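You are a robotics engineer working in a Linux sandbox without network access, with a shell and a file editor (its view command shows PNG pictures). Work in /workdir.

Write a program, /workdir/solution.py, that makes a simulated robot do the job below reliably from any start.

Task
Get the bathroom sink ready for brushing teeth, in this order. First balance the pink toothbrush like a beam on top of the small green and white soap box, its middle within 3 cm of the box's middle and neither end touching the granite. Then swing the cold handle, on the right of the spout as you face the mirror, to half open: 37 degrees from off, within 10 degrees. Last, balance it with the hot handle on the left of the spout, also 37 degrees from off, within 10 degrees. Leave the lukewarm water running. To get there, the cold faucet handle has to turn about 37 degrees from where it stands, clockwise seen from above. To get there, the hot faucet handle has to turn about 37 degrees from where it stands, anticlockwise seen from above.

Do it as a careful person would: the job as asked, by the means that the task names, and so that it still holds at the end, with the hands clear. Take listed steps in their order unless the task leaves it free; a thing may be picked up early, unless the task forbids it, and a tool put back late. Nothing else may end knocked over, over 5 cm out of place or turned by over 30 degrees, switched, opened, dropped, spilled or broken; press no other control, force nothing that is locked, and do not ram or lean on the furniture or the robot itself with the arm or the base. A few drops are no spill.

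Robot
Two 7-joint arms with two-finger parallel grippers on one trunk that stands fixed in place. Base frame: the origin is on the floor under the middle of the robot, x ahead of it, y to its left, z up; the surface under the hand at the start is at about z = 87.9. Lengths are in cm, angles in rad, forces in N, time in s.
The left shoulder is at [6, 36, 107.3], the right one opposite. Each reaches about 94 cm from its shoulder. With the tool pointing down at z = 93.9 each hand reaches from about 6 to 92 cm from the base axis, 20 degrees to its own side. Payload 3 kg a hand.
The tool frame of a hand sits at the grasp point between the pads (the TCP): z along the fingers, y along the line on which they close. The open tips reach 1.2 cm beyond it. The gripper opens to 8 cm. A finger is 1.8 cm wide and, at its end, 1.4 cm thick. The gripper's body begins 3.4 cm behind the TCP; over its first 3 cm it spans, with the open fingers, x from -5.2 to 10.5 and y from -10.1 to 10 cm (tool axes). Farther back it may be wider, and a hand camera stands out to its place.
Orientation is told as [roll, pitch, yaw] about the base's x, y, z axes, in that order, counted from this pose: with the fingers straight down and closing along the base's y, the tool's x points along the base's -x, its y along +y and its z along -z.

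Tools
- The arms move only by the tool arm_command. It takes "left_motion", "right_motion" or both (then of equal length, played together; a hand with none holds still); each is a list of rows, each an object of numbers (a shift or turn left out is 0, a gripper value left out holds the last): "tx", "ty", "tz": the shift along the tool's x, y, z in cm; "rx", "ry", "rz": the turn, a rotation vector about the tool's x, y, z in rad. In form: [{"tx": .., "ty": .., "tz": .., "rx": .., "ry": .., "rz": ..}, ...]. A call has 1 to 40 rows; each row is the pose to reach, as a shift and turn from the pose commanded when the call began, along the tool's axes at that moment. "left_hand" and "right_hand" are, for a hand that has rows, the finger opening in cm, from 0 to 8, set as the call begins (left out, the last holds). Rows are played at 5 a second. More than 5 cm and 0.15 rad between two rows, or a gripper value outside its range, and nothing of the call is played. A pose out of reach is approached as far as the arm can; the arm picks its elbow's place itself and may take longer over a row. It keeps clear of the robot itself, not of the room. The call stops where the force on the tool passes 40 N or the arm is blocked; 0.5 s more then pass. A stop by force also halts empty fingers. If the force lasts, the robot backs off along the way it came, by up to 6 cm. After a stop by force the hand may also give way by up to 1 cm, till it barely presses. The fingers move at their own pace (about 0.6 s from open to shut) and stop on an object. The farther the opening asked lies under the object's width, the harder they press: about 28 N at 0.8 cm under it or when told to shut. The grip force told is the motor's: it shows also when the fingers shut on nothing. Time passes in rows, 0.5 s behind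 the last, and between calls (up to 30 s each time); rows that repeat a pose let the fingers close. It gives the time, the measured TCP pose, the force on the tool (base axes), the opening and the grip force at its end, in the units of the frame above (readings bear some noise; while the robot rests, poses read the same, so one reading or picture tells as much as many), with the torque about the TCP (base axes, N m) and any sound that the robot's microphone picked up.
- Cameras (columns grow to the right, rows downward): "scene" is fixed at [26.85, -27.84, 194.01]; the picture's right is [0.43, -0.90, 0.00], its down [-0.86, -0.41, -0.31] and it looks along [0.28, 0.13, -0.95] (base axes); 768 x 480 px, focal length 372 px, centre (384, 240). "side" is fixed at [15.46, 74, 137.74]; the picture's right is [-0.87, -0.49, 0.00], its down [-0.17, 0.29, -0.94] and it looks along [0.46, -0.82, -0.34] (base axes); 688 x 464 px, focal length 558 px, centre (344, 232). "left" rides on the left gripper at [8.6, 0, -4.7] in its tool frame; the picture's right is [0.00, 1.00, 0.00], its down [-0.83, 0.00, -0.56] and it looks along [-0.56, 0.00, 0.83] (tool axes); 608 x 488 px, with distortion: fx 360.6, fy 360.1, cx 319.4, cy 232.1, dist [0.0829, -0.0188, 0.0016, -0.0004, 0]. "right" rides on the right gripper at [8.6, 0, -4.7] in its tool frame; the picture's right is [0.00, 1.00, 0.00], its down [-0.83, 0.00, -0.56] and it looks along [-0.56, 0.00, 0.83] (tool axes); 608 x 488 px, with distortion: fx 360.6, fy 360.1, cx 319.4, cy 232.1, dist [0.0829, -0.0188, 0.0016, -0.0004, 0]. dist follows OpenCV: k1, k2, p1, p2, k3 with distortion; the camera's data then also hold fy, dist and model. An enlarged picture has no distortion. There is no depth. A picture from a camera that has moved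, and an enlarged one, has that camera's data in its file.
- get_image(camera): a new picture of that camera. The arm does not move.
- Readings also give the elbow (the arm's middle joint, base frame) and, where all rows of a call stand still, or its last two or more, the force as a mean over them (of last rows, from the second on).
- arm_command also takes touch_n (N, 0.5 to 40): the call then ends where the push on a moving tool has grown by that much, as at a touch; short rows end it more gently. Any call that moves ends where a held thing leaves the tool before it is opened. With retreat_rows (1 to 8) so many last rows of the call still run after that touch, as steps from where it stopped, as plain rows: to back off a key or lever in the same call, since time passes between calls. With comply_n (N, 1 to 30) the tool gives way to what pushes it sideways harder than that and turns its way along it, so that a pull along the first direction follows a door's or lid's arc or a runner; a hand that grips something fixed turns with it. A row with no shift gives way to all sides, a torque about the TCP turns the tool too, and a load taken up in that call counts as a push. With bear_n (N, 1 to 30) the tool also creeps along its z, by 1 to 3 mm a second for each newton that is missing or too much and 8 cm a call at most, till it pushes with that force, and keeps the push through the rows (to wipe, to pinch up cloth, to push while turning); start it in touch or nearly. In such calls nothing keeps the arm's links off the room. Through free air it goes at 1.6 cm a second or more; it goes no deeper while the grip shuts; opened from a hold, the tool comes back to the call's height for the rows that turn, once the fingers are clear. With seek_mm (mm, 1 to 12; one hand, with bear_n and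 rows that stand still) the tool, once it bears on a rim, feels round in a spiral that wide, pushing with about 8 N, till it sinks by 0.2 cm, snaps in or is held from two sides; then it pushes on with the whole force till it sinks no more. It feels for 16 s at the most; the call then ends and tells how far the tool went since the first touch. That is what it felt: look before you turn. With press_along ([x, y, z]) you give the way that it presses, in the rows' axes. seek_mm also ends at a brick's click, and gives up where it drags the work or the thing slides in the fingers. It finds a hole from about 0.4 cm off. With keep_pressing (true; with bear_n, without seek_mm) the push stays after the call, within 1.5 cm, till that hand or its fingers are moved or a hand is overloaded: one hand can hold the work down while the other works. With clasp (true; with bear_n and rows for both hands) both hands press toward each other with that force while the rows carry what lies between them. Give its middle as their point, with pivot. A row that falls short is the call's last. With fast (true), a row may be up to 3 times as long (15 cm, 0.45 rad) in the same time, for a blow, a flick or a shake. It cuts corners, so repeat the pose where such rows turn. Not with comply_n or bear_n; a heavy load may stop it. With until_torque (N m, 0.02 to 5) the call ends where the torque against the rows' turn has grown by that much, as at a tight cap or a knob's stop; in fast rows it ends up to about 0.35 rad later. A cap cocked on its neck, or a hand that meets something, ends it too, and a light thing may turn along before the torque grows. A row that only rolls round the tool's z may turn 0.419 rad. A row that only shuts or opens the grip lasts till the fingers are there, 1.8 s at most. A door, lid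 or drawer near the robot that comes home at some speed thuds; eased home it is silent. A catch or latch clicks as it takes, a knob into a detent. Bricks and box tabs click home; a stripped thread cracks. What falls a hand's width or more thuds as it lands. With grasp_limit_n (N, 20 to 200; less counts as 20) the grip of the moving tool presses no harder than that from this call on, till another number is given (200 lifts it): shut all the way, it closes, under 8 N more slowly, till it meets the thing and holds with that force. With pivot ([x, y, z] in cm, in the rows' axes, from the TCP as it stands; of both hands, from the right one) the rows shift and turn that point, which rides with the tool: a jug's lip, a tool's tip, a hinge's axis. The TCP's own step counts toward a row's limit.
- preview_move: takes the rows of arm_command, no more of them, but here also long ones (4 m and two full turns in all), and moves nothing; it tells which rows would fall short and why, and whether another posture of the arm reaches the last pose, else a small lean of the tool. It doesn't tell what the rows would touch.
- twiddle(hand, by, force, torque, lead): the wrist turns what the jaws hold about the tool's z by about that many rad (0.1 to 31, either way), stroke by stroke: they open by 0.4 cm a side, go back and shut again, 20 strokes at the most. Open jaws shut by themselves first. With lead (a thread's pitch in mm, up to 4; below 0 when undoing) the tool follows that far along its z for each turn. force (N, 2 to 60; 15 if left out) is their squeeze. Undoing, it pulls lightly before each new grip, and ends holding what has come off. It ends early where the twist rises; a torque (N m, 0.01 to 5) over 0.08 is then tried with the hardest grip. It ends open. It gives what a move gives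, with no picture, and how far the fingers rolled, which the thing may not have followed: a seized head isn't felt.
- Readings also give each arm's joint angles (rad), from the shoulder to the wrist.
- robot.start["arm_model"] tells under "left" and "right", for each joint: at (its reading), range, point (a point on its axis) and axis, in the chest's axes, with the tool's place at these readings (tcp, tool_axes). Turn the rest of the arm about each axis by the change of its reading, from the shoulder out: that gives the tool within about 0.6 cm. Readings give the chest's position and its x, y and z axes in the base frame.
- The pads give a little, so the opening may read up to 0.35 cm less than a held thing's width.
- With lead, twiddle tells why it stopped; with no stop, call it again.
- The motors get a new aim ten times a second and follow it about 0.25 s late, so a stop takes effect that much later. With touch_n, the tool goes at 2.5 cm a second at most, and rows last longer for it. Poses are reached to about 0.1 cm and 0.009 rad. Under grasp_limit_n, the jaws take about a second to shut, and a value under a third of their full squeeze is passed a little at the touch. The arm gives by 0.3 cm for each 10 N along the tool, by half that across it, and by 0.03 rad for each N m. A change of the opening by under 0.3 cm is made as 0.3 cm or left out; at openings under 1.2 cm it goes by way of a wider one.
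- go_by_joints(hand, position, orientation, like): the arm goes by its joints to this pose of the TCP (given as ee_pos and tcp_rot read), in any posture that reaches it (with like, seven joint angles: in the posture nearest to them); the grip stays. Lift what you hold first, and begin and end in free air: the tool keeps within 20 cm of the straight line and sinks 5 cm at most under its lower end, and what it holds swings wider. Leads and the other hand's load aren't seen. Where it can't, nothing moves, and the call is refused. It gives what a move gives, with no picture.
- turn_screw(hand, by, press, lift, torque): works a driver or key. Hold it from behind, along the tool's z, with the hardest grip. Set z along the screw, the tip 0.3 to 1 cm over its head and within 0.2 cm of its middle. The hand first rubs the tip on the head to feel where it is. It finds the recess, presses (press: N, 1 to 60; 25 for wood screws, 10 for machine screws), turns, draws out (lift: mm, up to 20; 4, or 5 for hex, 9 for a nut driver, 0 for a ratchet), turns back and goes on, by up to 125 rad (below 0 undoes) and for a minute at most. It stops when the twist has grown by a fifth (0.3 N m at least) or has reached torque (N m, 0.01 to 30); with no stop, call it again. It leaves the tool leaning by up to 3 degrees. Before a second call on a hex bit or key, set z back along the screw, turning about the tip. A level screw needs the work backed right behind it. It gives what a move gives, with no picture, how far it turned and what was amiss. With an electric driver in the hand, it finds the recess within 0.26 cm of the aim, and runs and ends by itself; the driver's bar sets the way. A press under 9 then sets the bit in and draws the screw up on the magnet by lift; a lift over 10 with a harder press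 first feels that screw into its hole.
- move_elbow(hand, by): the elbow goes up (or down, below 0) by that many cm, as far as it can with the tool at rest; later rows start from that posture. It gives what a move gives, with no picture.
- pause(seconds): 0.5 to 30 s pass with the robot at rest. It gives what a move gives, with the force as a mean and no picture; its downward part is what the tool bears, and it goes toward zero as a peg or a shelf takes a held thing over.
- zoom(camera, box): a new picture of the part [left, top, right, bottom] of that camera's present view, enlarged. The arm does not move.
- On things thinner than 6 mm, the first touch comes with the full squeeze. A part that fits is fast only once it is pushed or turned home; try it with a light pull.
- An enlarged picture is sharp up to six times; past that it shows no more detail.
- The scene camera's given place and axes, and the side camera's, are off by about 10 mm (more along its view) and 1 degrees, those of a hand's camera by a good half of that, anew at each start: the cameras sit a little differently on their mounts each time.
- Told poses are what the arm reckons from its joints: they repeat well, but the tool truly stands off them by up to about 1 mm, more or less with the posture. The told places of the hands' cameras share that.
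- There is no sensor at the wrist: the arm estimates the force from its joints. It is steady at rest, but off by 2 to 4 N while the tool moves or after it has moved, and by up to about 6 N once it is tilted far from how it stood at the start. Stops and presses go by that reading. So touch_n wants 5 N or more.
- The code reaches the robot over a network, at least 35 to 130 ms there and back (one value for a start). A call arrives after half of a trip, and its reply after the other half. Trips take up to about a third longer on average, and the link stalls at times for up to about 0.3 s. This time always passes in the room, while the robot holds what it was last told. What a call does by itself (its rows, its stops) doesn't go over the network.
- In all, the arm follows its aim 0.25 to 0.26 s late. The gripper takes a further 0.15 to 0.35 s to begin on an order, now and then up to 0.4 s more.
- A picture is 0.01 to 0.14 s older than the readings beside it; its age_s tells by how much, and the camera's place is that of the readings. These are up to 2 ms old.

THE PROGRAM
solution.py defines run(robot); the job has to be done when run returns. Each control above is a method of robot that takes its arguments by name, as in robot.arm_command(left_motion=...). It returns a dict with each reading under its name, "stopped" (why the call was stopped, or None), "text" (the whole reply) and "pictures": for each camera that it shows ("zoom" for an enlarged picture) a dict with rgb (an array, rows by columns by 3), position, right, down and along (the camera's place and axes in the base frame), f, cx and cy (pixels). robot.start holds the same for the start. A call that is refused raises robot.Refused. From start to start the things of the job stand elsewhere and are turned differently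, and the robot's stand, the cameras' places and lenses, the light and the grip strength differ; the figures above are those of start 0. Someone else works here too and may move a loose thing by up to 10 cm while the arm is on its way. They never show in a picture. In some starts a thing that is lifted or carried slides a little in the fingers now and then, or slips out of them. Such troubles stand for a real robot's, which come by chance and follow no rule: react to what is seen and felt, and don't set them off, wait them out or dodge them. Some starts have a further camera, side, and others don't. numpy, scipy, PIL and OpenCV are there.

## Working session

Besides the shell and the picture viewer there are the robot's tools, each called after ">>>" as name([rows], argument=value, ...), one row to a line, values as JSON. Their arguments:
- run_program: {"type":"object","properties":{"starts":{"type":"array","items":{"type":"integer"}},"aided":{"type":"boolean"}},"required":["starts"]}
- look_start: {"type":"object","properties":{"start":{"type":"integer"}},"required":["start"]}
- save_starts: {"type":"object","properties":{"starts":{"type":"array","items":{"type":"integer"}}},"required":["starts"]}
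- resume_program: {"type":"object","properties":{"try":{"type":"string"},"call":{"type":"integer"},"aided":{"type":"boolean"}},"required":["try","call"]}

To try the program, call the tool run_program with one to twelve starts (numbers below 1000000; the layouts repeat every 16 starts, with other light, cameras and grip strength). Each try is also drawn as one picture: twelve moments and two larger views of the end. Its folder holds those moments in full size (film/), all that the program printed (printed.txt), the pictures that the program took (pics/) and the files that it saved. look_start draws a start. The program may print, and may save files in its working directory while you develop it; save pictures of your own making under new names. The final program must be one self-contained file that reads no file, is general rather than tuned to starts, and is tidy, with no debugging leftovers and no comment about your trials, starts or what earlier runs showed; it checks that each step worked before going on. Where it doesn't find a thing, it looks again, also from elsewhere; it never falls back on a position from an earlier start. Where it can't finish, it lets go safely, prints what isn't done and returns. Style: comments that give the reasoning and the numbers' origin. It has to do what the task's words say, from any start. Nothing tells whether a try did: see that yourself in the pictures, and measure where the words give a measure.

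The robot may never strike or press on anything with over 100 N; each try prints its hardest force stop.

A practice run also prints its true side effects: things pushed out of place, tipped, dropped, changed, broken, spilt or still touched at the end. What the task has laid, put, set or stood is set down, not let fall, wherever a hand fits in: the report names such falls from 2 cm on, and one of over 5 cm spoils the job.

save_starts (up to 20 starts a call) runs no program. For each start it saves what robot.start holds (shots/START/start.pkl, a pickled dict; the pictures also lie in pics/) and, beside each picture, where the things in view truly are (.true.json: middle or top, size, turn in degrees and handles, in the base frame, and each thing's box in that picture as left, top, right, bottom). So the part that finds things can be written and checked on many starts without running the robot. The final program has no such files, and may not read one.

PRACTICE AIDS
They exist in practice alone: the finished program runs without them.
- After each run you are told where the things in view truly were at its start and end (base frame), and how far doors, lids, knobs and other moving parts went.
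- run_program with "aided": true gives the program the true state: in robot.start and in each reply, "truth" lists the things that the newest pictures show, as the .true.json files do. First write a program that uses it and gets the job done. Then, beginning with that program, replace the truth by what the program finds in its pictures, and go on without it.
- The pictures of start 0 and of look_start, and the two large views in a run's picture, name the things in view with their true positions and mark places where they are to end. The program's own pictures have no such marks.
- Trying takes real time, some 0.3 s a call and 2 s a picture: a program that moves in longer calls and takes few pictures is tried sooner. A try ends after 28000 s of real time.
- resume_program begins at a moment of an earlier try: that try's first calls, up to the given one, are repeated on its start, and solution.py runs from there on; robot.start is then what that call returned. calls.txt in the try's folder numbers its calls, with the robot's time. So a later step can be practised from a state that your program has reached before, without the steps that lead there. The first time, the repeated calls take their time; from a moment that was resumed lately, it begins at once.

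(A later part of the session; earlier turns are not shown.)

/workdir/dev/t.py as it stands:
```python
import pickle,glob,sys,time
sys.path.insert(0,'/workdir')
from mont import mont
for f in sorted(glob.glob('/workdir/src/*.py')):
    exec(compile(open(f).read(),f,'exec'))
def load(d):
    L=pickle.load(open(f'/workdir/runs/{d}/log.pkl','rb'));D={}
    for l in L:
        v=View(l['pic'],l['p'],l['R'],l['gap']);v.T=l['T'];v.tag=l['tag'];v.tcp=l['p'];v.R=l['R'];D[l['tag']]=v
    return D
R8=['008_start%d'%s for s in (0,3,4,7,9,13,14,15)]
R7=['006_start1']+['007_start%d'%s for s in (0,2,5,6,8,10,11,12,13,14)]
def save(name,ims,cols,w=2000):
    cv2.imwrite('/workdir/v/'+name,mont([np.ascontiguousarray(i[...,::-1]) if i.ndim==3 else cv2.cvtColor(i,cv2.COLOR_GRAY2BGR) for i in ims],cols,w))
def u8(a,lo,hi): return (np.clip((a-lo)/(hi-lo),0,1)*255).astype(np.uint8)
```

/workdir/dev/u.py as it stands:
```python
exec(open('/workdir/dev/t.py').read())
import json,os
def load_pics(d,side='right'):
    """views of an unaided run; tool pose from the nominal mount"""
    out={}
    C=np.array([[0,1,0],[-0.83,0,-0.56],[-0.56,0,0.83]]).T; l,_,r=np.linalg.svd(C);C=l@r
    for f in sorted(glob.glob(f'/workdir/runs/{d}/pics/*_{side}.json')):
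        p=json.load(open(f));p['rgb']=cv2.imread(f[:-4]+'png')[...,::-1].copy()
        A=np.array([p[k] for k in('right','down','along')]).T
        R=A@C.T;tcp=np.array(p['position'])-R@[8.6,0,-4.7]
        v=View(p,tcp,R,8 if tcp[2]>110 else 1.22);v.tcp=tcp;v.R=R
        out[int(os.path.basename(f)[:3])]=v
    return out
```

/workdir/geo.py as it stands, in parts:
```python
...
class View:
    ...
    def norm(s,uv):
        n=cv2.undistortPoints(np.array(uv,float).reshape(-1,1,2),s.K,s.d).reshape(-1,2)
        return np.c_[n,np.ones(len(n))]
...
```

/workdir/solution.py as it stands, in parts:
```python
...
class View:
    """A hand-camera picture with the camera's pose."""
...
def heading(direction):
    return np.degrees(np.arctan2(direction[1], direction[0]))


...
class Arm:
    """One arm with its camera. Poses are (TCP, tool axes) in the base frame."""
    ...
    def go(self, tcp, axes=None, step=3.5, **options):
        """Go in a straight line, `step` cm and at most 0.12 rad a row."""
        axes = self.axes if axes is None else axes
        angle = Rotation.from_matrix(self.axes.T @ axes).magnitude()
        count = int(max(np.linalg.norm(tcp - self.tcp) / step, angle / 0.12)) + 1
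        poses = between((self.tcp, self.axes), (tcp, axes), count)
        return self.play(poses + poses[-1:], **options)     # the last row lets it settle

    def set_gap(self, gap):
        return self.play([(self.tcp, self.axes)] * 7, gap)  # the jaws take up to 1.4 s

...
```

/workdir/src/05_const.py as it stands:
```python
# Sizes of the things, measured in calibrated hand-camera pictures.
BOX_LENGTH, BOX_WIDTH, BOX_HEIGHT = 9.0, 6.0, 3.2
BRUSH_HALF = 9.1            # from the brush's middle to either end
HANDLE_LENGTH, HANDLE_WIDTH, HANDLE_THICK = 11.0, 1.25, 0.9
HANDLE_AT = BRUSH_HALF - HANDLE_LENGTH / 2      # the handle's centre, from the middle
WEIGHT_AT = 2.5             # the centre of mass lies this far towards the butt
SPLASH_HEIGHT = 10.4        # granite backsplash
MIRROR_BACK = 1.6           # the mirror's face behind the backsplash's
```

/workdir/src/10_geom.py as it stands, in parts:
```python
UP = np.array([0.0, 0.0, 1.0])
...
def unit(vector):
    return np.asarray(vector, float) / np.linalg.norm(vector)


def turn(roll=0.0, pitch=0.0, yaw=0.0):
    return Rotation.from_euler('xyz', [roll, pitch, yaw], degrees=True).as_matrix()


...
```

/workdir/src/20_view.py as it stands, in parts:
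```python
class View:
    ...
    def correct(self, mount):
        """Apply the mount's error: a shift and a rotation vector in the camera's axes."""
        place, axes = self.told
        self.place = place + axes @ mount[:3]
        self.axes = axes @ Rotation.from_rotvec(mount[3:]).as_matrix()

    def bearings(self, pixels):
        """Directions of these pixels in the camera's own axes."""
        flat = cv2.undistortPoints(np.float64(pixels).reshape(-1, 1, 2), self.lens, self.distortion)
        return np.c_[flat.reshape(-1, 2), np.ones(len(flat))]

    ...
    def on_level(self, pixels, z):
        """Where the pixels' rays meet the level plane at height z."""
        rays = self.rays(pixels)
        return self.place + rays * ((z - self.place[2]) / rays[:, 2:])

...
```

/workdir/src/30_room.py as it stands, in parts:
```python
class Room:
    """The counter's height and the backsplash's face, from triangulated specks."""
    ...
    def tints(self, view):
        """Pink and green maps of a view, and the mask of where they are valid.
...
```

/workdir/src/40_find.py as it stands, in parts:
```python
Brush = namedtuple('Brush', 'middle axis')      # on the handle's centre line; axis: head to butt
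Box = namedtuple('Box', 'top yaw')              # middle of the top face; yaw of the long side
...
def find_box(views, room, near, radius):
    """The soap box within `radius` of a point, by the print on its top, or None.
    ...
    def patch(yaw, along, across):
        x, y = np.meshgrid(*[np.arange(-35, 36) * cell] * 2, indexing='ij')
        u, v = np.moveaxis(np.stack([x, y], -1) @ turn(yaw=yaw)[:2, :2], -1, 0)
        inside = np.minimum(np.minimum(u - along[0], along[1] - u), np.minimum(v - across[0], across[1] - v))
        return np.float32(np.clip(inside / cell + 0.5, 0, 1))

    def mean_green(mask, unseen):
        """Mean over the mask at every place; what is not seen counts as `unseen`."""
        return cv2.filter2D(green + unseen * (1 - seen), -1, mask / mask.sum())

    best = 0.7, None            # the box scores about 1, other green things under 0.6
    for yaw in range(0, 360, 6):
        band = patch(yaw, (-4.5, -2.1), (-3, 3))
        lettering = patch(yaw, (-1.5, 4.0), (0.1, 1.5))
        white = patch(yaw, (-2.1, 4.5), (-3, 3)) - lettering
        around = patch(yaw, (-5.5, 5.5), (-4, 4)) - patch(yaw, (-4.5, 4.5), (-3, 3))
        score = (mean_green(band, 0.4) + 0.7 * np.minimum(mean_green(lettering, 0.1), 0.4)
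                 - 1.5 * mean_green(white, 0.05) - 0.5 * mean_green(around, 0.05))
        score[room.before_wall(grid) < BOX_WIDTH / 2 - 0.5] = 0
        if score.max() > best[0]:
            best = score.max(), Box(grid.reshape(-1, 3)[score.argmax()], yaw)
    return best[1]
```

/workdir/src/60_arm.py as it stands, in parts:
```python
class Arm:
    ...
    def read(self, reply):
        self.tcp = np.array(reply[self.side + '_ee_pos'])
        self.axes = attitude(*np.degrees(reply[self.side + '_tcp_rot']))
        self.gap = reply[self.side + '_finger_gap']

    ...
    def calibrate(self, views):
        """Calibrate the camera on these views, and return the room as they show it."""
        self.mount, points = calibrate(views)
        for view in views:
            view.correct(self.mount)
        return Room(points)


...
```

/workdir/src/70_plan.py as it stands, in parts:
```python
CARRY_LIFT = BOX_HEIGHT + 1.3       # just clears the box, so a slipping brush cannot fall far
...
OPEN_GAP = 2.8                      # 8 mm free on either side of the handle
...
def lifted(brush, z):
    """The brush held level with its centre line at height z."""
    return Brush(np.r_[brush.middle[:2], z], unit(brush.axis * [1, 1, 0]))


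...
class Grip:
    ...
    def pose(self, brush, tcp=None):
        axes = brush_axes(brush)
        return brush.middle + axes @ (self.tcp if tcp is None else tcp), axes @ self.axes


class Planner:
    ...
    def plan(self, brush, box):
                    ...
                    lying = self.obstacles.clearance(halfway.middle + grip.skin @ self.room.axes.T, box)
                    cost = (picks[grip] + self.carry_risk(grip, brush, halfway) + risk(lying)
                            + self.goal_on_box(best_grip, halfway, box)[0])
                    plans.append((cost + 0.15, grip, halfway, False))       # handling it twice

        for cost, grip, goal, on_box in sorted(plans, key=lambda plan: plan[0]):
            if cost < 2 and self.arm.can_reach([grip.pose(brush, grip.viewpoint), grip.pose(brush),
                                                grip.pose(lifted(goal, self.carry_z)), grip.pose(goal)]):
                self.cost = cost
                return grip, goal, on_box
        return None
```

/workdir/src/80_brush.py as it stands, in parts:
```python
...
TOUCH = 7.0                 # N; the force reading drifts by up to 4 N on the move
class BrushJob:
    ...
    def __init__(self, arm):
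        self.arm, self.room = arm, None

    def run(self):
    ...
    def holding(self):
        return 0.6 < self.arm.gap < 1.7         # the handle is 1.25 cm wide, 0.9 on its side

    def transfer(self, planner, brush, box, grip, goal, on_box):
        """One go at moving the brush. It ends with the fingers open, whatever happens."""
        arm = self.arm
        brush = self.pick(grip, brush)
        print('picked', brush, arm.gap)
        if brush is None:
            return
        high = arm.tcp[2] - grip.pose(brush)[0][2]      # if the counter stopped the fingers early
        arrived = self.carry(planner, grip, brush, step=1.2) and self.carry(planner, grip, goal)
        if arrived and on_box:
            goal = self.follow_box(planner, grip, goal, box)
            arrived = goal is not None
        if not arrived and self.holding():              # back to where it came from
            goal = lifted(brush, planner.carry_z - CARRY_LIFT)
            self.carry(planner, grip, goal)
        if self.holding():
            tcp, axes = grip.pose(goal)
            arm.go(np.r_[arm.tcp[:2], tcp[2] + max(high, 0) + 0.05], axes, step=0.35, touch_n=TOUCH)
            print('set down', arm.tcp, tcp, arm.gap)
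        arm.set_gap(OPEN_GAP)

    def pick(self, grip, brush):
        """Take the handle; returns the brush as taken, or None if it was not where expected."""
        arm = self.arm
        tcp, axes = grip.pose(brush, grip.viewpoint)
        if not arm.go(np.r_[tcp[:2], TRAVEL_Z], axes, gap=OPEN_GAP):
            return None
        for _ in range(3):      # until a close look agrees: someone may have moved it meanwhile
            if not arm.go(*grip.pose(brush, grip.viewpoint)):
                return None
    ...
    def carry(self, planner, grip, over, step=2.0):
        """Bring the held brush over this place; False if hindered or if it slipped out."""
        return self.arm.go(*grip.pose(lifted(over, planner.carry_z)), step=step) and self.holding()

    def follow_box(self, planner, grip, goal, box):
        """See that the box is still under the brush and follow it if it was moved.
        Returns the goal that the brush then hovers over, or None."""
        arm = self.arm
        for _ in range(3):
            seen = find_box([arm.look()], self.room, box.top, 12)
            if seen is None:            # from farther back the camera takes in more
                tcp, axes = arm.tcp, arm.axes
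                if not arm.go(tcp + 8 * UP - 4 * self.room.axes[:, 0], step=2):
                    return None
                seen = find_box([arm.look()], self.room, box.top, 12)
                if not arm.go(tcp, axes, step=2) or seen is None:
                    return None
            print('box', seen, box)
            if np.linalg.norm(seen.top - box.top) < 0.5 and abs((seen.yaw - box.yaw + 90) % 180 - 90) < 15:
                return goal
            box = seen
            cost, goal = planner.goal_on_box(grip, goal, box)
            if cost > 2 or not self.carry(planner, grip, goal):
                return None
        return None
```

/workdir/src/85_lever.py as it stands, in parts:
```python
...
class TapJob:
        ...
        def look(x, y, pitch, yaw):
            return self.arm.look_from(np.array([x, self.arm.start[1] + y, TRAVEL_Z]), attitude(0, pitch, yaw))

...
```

View /workdir/v/a.png

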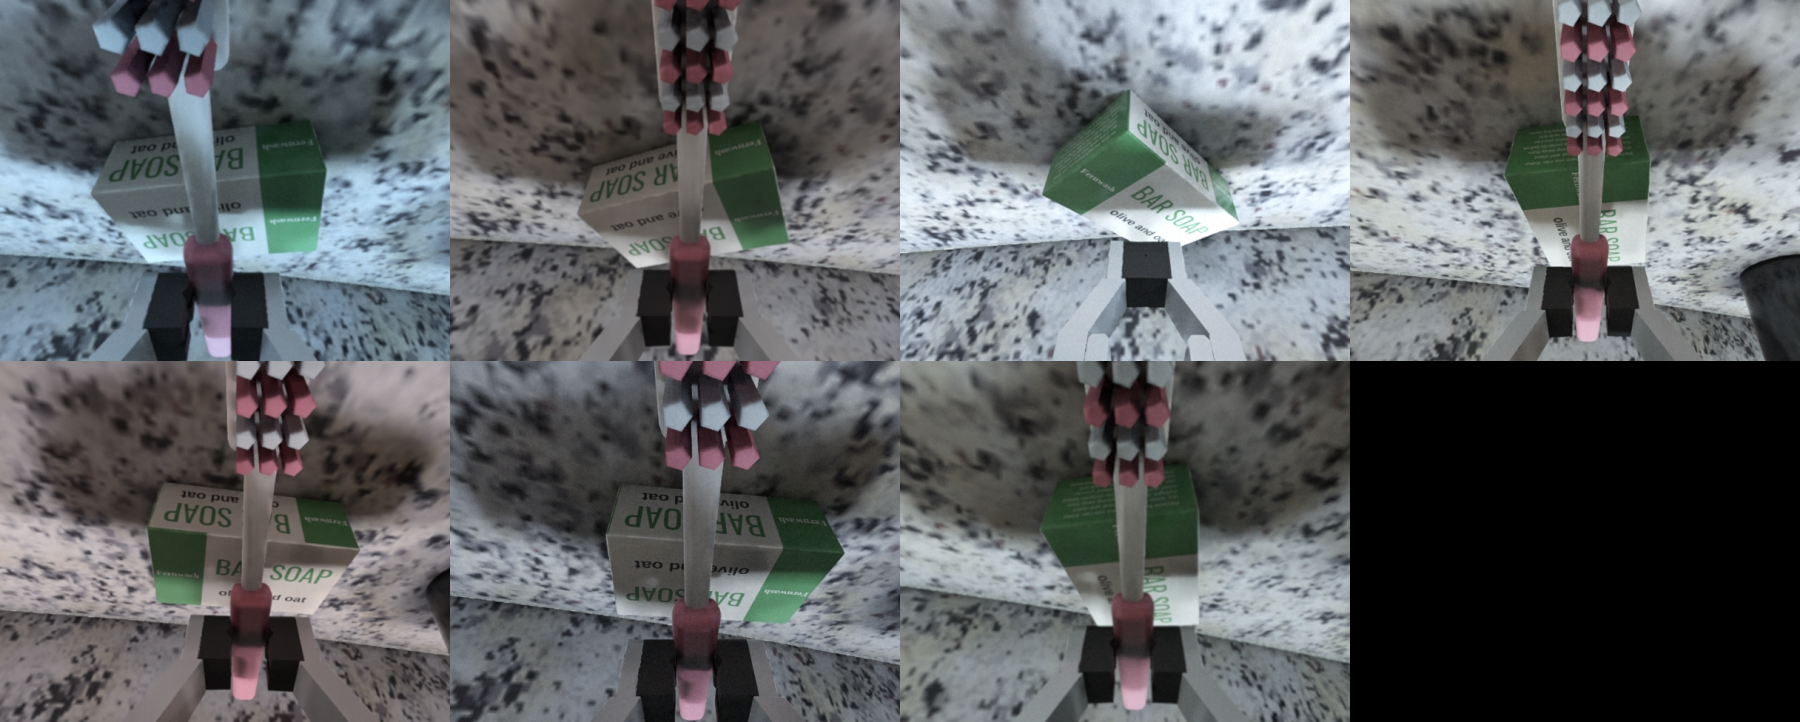

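```bash
cd /workdir; python3 - <<'EOF'
s=open('src/40_find.py').read()
s=s.replace("""        band = patch(yaw, (-4.5, -2.1), (-3, 3))
        lettering = patch(yaw, (-1.5, 4.0), (0.1, 1.5))
        white = patch(yaw, (-2.1, 4.5), (-3, 3)) - lettering
""","""        band = patch(yaw, (-4.5, BAND_EDGE), (-3, 3))
        lettering = patch(yaw, (-1.5, 4.0), (0.1, 1.5))
        white = patch(yaw, (BAND_EDGE, 4.5), (-3, 3)) - lettering
""")
s=s.rstrip('\n')+'''


def box_match(view, room, box, held):
    """How well the green in a close view agrees with this box: 1 fully, 0 not at all.

    From beside the held brush the camera sees mainly the box's sides, so the
    whole box is drawn: green ends, and a band at the left of each printed face.
    """
    _, green, valid = room.tints(view)
    rows, cols = np.indices(green.shape)[:, ::4, ::4]
    pixels = np.c_[cols.ravel(), rows.ravel()]
    axes = turn(yaw=box.yaw)
    start, rays = (view.place - box.top + BOX_HEIGHT / 2 * UP) @ axes, view.rays(pixels) @ axes

    def cast(margin):
        """Which rays hit the box grown by `margin`, on which axis's face, and where."""
        half = (np.array([BOX_LENGTH, BOX_WIDTH, BOX_HEIGHT]) / 2 + margin) * np.sign(rays)
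        enter, leave = (-half - start) / rays, (half - start) / rays
        return enter.max(1) < leave.min(1), enter.argmax(1), start + enter.max(1)[:, None] * rays

    hit, face, spot = cast(0)
    rightward = np.where((face == 1) & (spot[:, 1] > 0), -spot[:, 0], spot[:, 0])
    upward = np.where(face == 1, spot[:, 2], spot[:, 1])
    lettering = (rightward < 4) & (upward > 0.1) & (upward < np.where(face == 1, 1.1, 1.5))
    drawn = hit * np.where((face == 0) | (rightward < BAND_EDGE), 1, 0.35 * lettering)

    beside_brush = (view.on_level(pixels, held.middle[2] + 0.5) - held.middle) @ np.cross(UP, held.axis)
    counts = cast(1.5)[0] * (abs(beside_brush) > 0.8) * valid[rows, cols].ravel()
    drawn, seen = (cv2.GaussianBlur((counts * image.ravel()).reshape(rows.shape), (0, 0), 2)
                   for image in (drawn, green[rows, cols]))
    return 2 * (drawn * seen).sum() / max((drawn ** 2).sum() + (seen ** 2).sum(), 1)
'''
open('src/40_find.py','w').write(s+'\n\n')
s=open('src/05_const.py').read()
s=s.replace("BRUSH_HALF = 9.1 ","BAND_EDGE = -2.1            # its green band reaches from one end to here, from the middle\nBRUSH_HALF = 9.1 ")
open('src/05_const.py','w').write(s)
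EOF
cat > dev/t11.py <<'EOF'
exec(open('/workdir/dev/u.py').read())
def held(v,along=-0.8):
    a=v.R[:,0]*[1,1,0];a=-unit(a)
    return Brush(v.tcp-1.1*UP,a)
def test(name,v,room,box):
    out=[box_match(v,room,box,held(v))]
    for d in (0.5,1,2,4):
        out.append([round(box_match(v,room,box._replace(top=box.top+d*turn(yaw=a)[:,0]),held(v)),2) for a in (0,90,180,270)])
    print(name,round(out[0],2),*out[1:])
for d in R7[1:]:
    D=load(d)
    if 'b6' not in D: continue
    vs=[D['r%d'%i] for i in range(6)]
    m,pts=calibrate(vs)
    for v in D.values(): v.correct(m)
    room=Room(pts);box=find_box(vs,room,(room.origin[0]-30,-40),40)
    test(d,D['b6'],room,box)
D=load_pics('009_start0')
vs=[D[k] for k in (6,8,10,12,15,17,19,21)]
m,pts=calibrate(vs)
for v in D.values(): v.correct(m)
room=Room(pts);box=Box(np.array([76.2,-39.88,91.11]),300)
for k in (40,43,119,121,123,165,167,170): test(k,D[k],room,box)
EOF
python3 dev/t11.py 2>&1 | sed 's/np.float64//g; s/[()]//g'
```

```text
007_start2 0.98 [0.94, 0.93, 0.93, 0.85] [0.86, 0.75, 0.83, 0.69] [0.67, 0.38, 0.59, 0.33] [0.39, 0.09, 0.2, 0.04]
007_start6 1.0 [0.95, 0.92, 0.96, 0.9] [0.84, 0.77, 0.85, 0.72] [0.65, 0.4, 0.59, 0.35] [0.44, 0.08, 0.16, 0.08]
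007_start8 0.95 [0.96, 0.96, 0.87, 0.86] [0.91, 0.89, 0.75, 0.75] [0.74, 0.63, 0.49, 0.54] [0.4, 0.09, 0.07, 0.19]
007_start10 0.98 [0.92, 0.95, 0.95, 0.81] [0.82, 0.75, 0.83, 0.66] [0.65, 0.35, 0.53, 0.49] [0.44, 0.27, 0.13, 0.28]
007_start11 0.98 [0.94, 0.88, 0.93, 0.92] [0.83, 0.69, 0.8, 0.73] [0.65, 0.31, 0.55, 0.3] [0.4, 0.18, 0.29, 0.11]
007_start13 0.99 [0.97, 0.88, 0.9, 0.95] [0.89, 0.7, 0.76, 0.82] [0.68, 0.32, 0.51, 0.43] [0.46, 0.12, 0.3, 0.01]
007_start14 1.0 [0.94, 0.9, 0.94, 0.84] [0.82, 0.68, 0.8, 0.63] [0.6, 0.35, 0.49, 0.45] [0.4, 0.28, 0.11, 0.26]
40 0.98 [0.95, 0.91, 0.86, 0.94] [0.8, 0.77, 0.67, 0.84] [0.43, 0.47, 0.35, 0.58] [0.01, 0.13, 0.12, 0.0]
43 0.88 [0.84, 0.88, 0.78, 0.8] [0.7, 0.8, 0.57, 0.68] [0.35, 0.44, 0.21, 0.44] [0.19, 0.02, 0.02, 0.12]
119 0.99 [0.99, 0.94, 0.95, 0.93] [0.96, 0.83, 0.87, 0.8] [0.86, 0.58, 0.63, 0.5] [0.66, 0.19, 0.15, 0.08]
121 0.98 [0.98, 0.96, 0.89, 0.96] [0.89, 0.91, 0.8, 0.91] [0.57, 0.73, 0.63, 0.78] [0.2, 0.3, 0.35, 0.52]
123 0.99 [1.0, 0.95, 0.97, 0.96] [0.98, 0.87, 0.93, 0.85] [0.9, 0.68, 0.8, 0.5] [0.69, 0.32, 0.49, 0.0]
165 0.99 [0.99, 0.94, 0.96, 0.93] [0.95, 0.83, 0.89, 0.81] [0.85, 0.58, 0.65, 0.51] [0.65, 0.18, 0.16, 0.1]
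167 0.96 [0.99, 0.96, 0.88, 0.92] [0.94, 0.91, 0.78, 0.86] [0.67, 0.7, 0.61, 0.7] [0.14, 0.23, 0.35, 0.41]
170 0.99 [1.0, 0.95, 0.97, 0.94] [0.98, 0.85, 0.93, 0.78] [0.91, 0.65, 0.82, 0.22] [0.71, 0.28, 0.56, 0.0]
```

```bash
cd /workdir; python3 - <<'EOF'
import re
s=open('src/80_brush.py').read()
s=re.sub(r"\n +print\(.*\)(?=\n)","",s)
a=s.index("    def transfer(self");b=s.index("    def pick(self")
s=s[:a]+'''    def transfer(self, planner, brush, box, grip, goal, on_box):
        """One go at moving the brush. It ends with the fingers open, whatever happens."""
        arm = self.arm
        brush = self.pick(grip, brush)
        if brush is None:
            return
        high = max(arm.tcp[2] - grip.pose(brush)[0][2], 0)  # if the counter stopped the fingers early
        origin = lifted(brush, planner.carry_z - CARRY_LIFT)
        place = origin
        try:
            if (self.carry(planner, grip, brush, step=1.2) and self.carry(planner, grip, goal)
                    and (not on_box or self.box_in_place(box, lifted(goal, planner.carry_z)))):
                place = goal
            elif self.holding():
                self.carry(planner, grip, origin)
        finally:
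            if self.holding():      # short rows and a touch stop: it is set down, not dropped
                z = grip.pose(place)[0][2] + high + 0.05
                arm.go(np.r_[arm.tcp[:2], z], step=0.35, touch_n=TOUCH)
            arm.set_gap(OPEN_GAP)

'''+s[b:]
a=s.index("    def follow_box(self")
s=s[:a]+'''    def box_in_place(self, box, held):
        """Whether the box is still under the brush; someone may have moved it meanwhile."""
        if self.doubted is not None and np.linalg.norm(box.top - self.doubted.top) < 0.7:
            return True         # a full survey has since found it where it was
        if box_match(self.arm.look(), self.room, box, held) > 0.8:      # 1 cm off scores 0.8
            return True
        self.doubted = box
        return False


'''
s=s.replace("        self.arm, self.room = arm, None\n","        self.arm, self.room, self.doubted = arm, None, None\n")
open('src/80_brush.py','w').write(s)
s=open('src/85_lever.py').read()
s=re.sub(r"\n +print\(.*\)(?=\n)","",s)
open('src/85_lever.py','w').write(s)
s=open('src/70_plan.py').read()
s=s.replace("                self.cost = cost\n","")
open('src/70_plan.py','w').write(s)
EOF
cat > dev/appendix.py <<'EOF'


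# ---- development logging only ----
import pickle
np.set_printoptions(precision=2, suppress=True, linewidth=200)
_LOG = []
_look = Arm.look
def _logged_look(self):
    picture = self.robot.get_image(camera=self.side)['pictures'][self.side]
    view = View(picture, self.tcp, self.axes, self.gap)
    view.correct(self.mount)
    _LOG.append(dict(tag='%s%d' % (self.side[0], len(_LOG)), pic=picture, p=self.tcp, R=self.axes, gap=self.gap, T=None, mount=self.mount))
    return view
Arm.look = _logged_look
def _f(x):
    if isinstance(x, Brush): return 'Brush%s h%.1f p%.1f' % (x.middle, heading(x.axis), np.degrees(np.arcsin(x.axis[2])))
    if isinstance(x, Box): return 'Box%s %d' % (x.top, x.yaw)
    if isinstance(x, Grip): return 'Grip%.1f z%s cam%+d' % (x.tcp[0], x.axes[:, 2], np.sign(x.axes[0, 0]))
    if isinstance(x, Tap): return 'Tap%s %.1f' % (x.origin, heading(x.axes[:, 0]))
    if isinstance(x, Room): return 'Room%s %.1f' % (x.origin, x.yaw)
    if isinstance(x, tuple): return ' '.join(map(_f, x))
    if isinstance(x, (float, np.floating)): return '%.2f' % x
    return str(x)
def _wrap(owner, name):
    old = owner[name] if isinstance(owner, dict) else getattr(owner, name)
    def new(*a, **k):
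        r = old(*a, **k)
        print('[%d]' % len(_LOG), name, _f(r))
        return r
    if isinstance(owner, dict): owner[name] = new
    else: setattr(owner, name, new)
for _n in ('find_brush', 'find_box', 'box_match', 'find_tap'): _wrap(globals(), _n)
_wrap(Planner, 'plan'); _wrap(BrushJob, 'pick'); _wrap(TapJob, 'angle')
_play = Arm.play
def _logged_play(self, poses, gap=None, **o):
    ok = _play(self, poses, gap, **o)
    if not ok: print('  hindered', self.side, self.tcp, 'for', poses[-1][0], o)
    return ok
Arm.play = _logged_play
_run = run
def run(robot):
    try:
        _run(robot)
    finally:
        pickle.dump(_LOG, open('log.pkl', 'wb'))
EOF
cat > build.sh <<'EOF'
cd /workdir; cat src/*.py > solution.py; python3 -m pyflakes solution.py 2>/dev/null
[ "$1" = dev ] && cat dev/appendix.py >> solution.py
python3 -c "import solution"; wc -l solution.py
EOF
sh build.sh dev; sed -n 1,75p src/80_brush.py
```

```text
1058 solution.py
# The hands travel 37 cm over the counter (told to be at about 87.9), which clears
# the tallest thing on it, the 32 cm towel stand.
TRAVEL_Z = 125.0
TOUCH = 7.0                 # N; the force reading drifts by up to 4 N on the move


class BrushJob:
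    """Step one, by the right hand: look, take the brush, lay it on the box, look again."""

    def __init__(self, arm):
        self.arm, self.room, self.doubted = arm, None, None

    def run(self):
        problem = 'no attempt was made'
        for attempt in range(9):
            pairs = self.survey(aside=(0, 4, -4)[attempt % 3])
            views = [view for pair in pairs for view in pair]
            brush = find_brush(views, self.room)
            box = find_box(views, self.room, (self.room.origin[0] - 30, self.arm.start[1] - 20), 40)
            if brush is None or box is None:
                problem = f'the {"soap box" if box is None else "toothbrush"} was not found'
                continue
            # Late on, 3 cm sideways will do rather than handling the brush once more.
            if self.balanced(brush, box, OFF_CENTRE if attempt < 4 else 2.8):
                return
            planner = Planner(self.arm, self.room, Obstacles(pairs, self.room, brush, box))
            plan = planner.plan(brush, box)
            if plan is None or attempt == 8:
                problem = 'no clear way was found' if plan is None else 'it did not stay on the box'
                continue
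            self.transfer(planner, brush, box, *plan)
            self.arm.rise_to(TRAVEL_Z)
        raise Unfinished(problem)

    def survey(self, aside):
        """Stereo pairs of the counter right of where the hand started, differently
        turned so that they calibrate the camera. `aside` shifts them to see anew."""
        def pair(x, y, pitch, yaw):
            tcp, axes = np.array([x, self.arm.start[1] + y + aside, TRAVEL_Z]), attitude(0, pitch, yaw)
            return [self.arm.look_from(tcp + shift * axes[:, 1], axes) for shift in (3, -3)]

        pairs = [pair(36, -4, 15, -15), pair(46, -12, -15, -25), pair(38, -24, 10, 25), pair(42, -28, 30, -10)]
        if self.room is None:
            self.room = self.arm.calibrate([view for views in pairs for view in views])
        return pairs + [pair(self.room.origin[0] - 24, -18, 8, 0)]

    def balanced(self, brush, box, off_centre):
        """Level on the box's top, near its middle, and both ends free of the backsplash."""
        ends = brush.middle + np.outer([-BRUSH_HALF, BRUSH_HALF], brush.axis)
        return (abs(ends[:, 2] - box.top[2] - HANDLE_THICK / 2).max() < 0.8
                and np.linalg.norm((brush.middle - box.top)[:2]) < off_centre
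                and self.room.before_wall(ends).min() > 0.2 + HANDLE_WIDTH / 2 * abs(brush.axis @ self.room.axes[:, 1]))

    def holding(self):
        return 0.6 < self.arm.gap < 1.7         # the handle is 1.25 cm wide, 0.9 on its side

    def transfer(self, planner, brush, box, grip, goal, on_box):
        """One go at moving the brush. It ends with the fingers open, whatever happens."""
        arm = self.arm
        brush = self.pick(grip, brush)
        if brush is None:
            return
        high = max(arm.tcp[2] - grip.pose(brush)[0][2], 0)  # if the counter stopped the fingers early
        origin = lifted(brush, planner.carry_z - CARRY_LIFT)
        place = origin
        try:
            if (self.carry(planner, grip, brush, step=1.2) and self.carry(planner, grip, goal)
                    and (not on_box or self.box_in_place(box, lifted(goal, planner.carry_z)))):
                place = goal
            elif self.holding():
                self.carry(planner, grip, origin)
        finally:
            if self.holding():      # short rows and a touch stop: it is set down, not dropped
                z = grip.pose(place)[0][2] + high + 0.05
                arm.go(np.r_[arm.tcp[:2], z], step=0.35, touch_n=TOUCH)
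```

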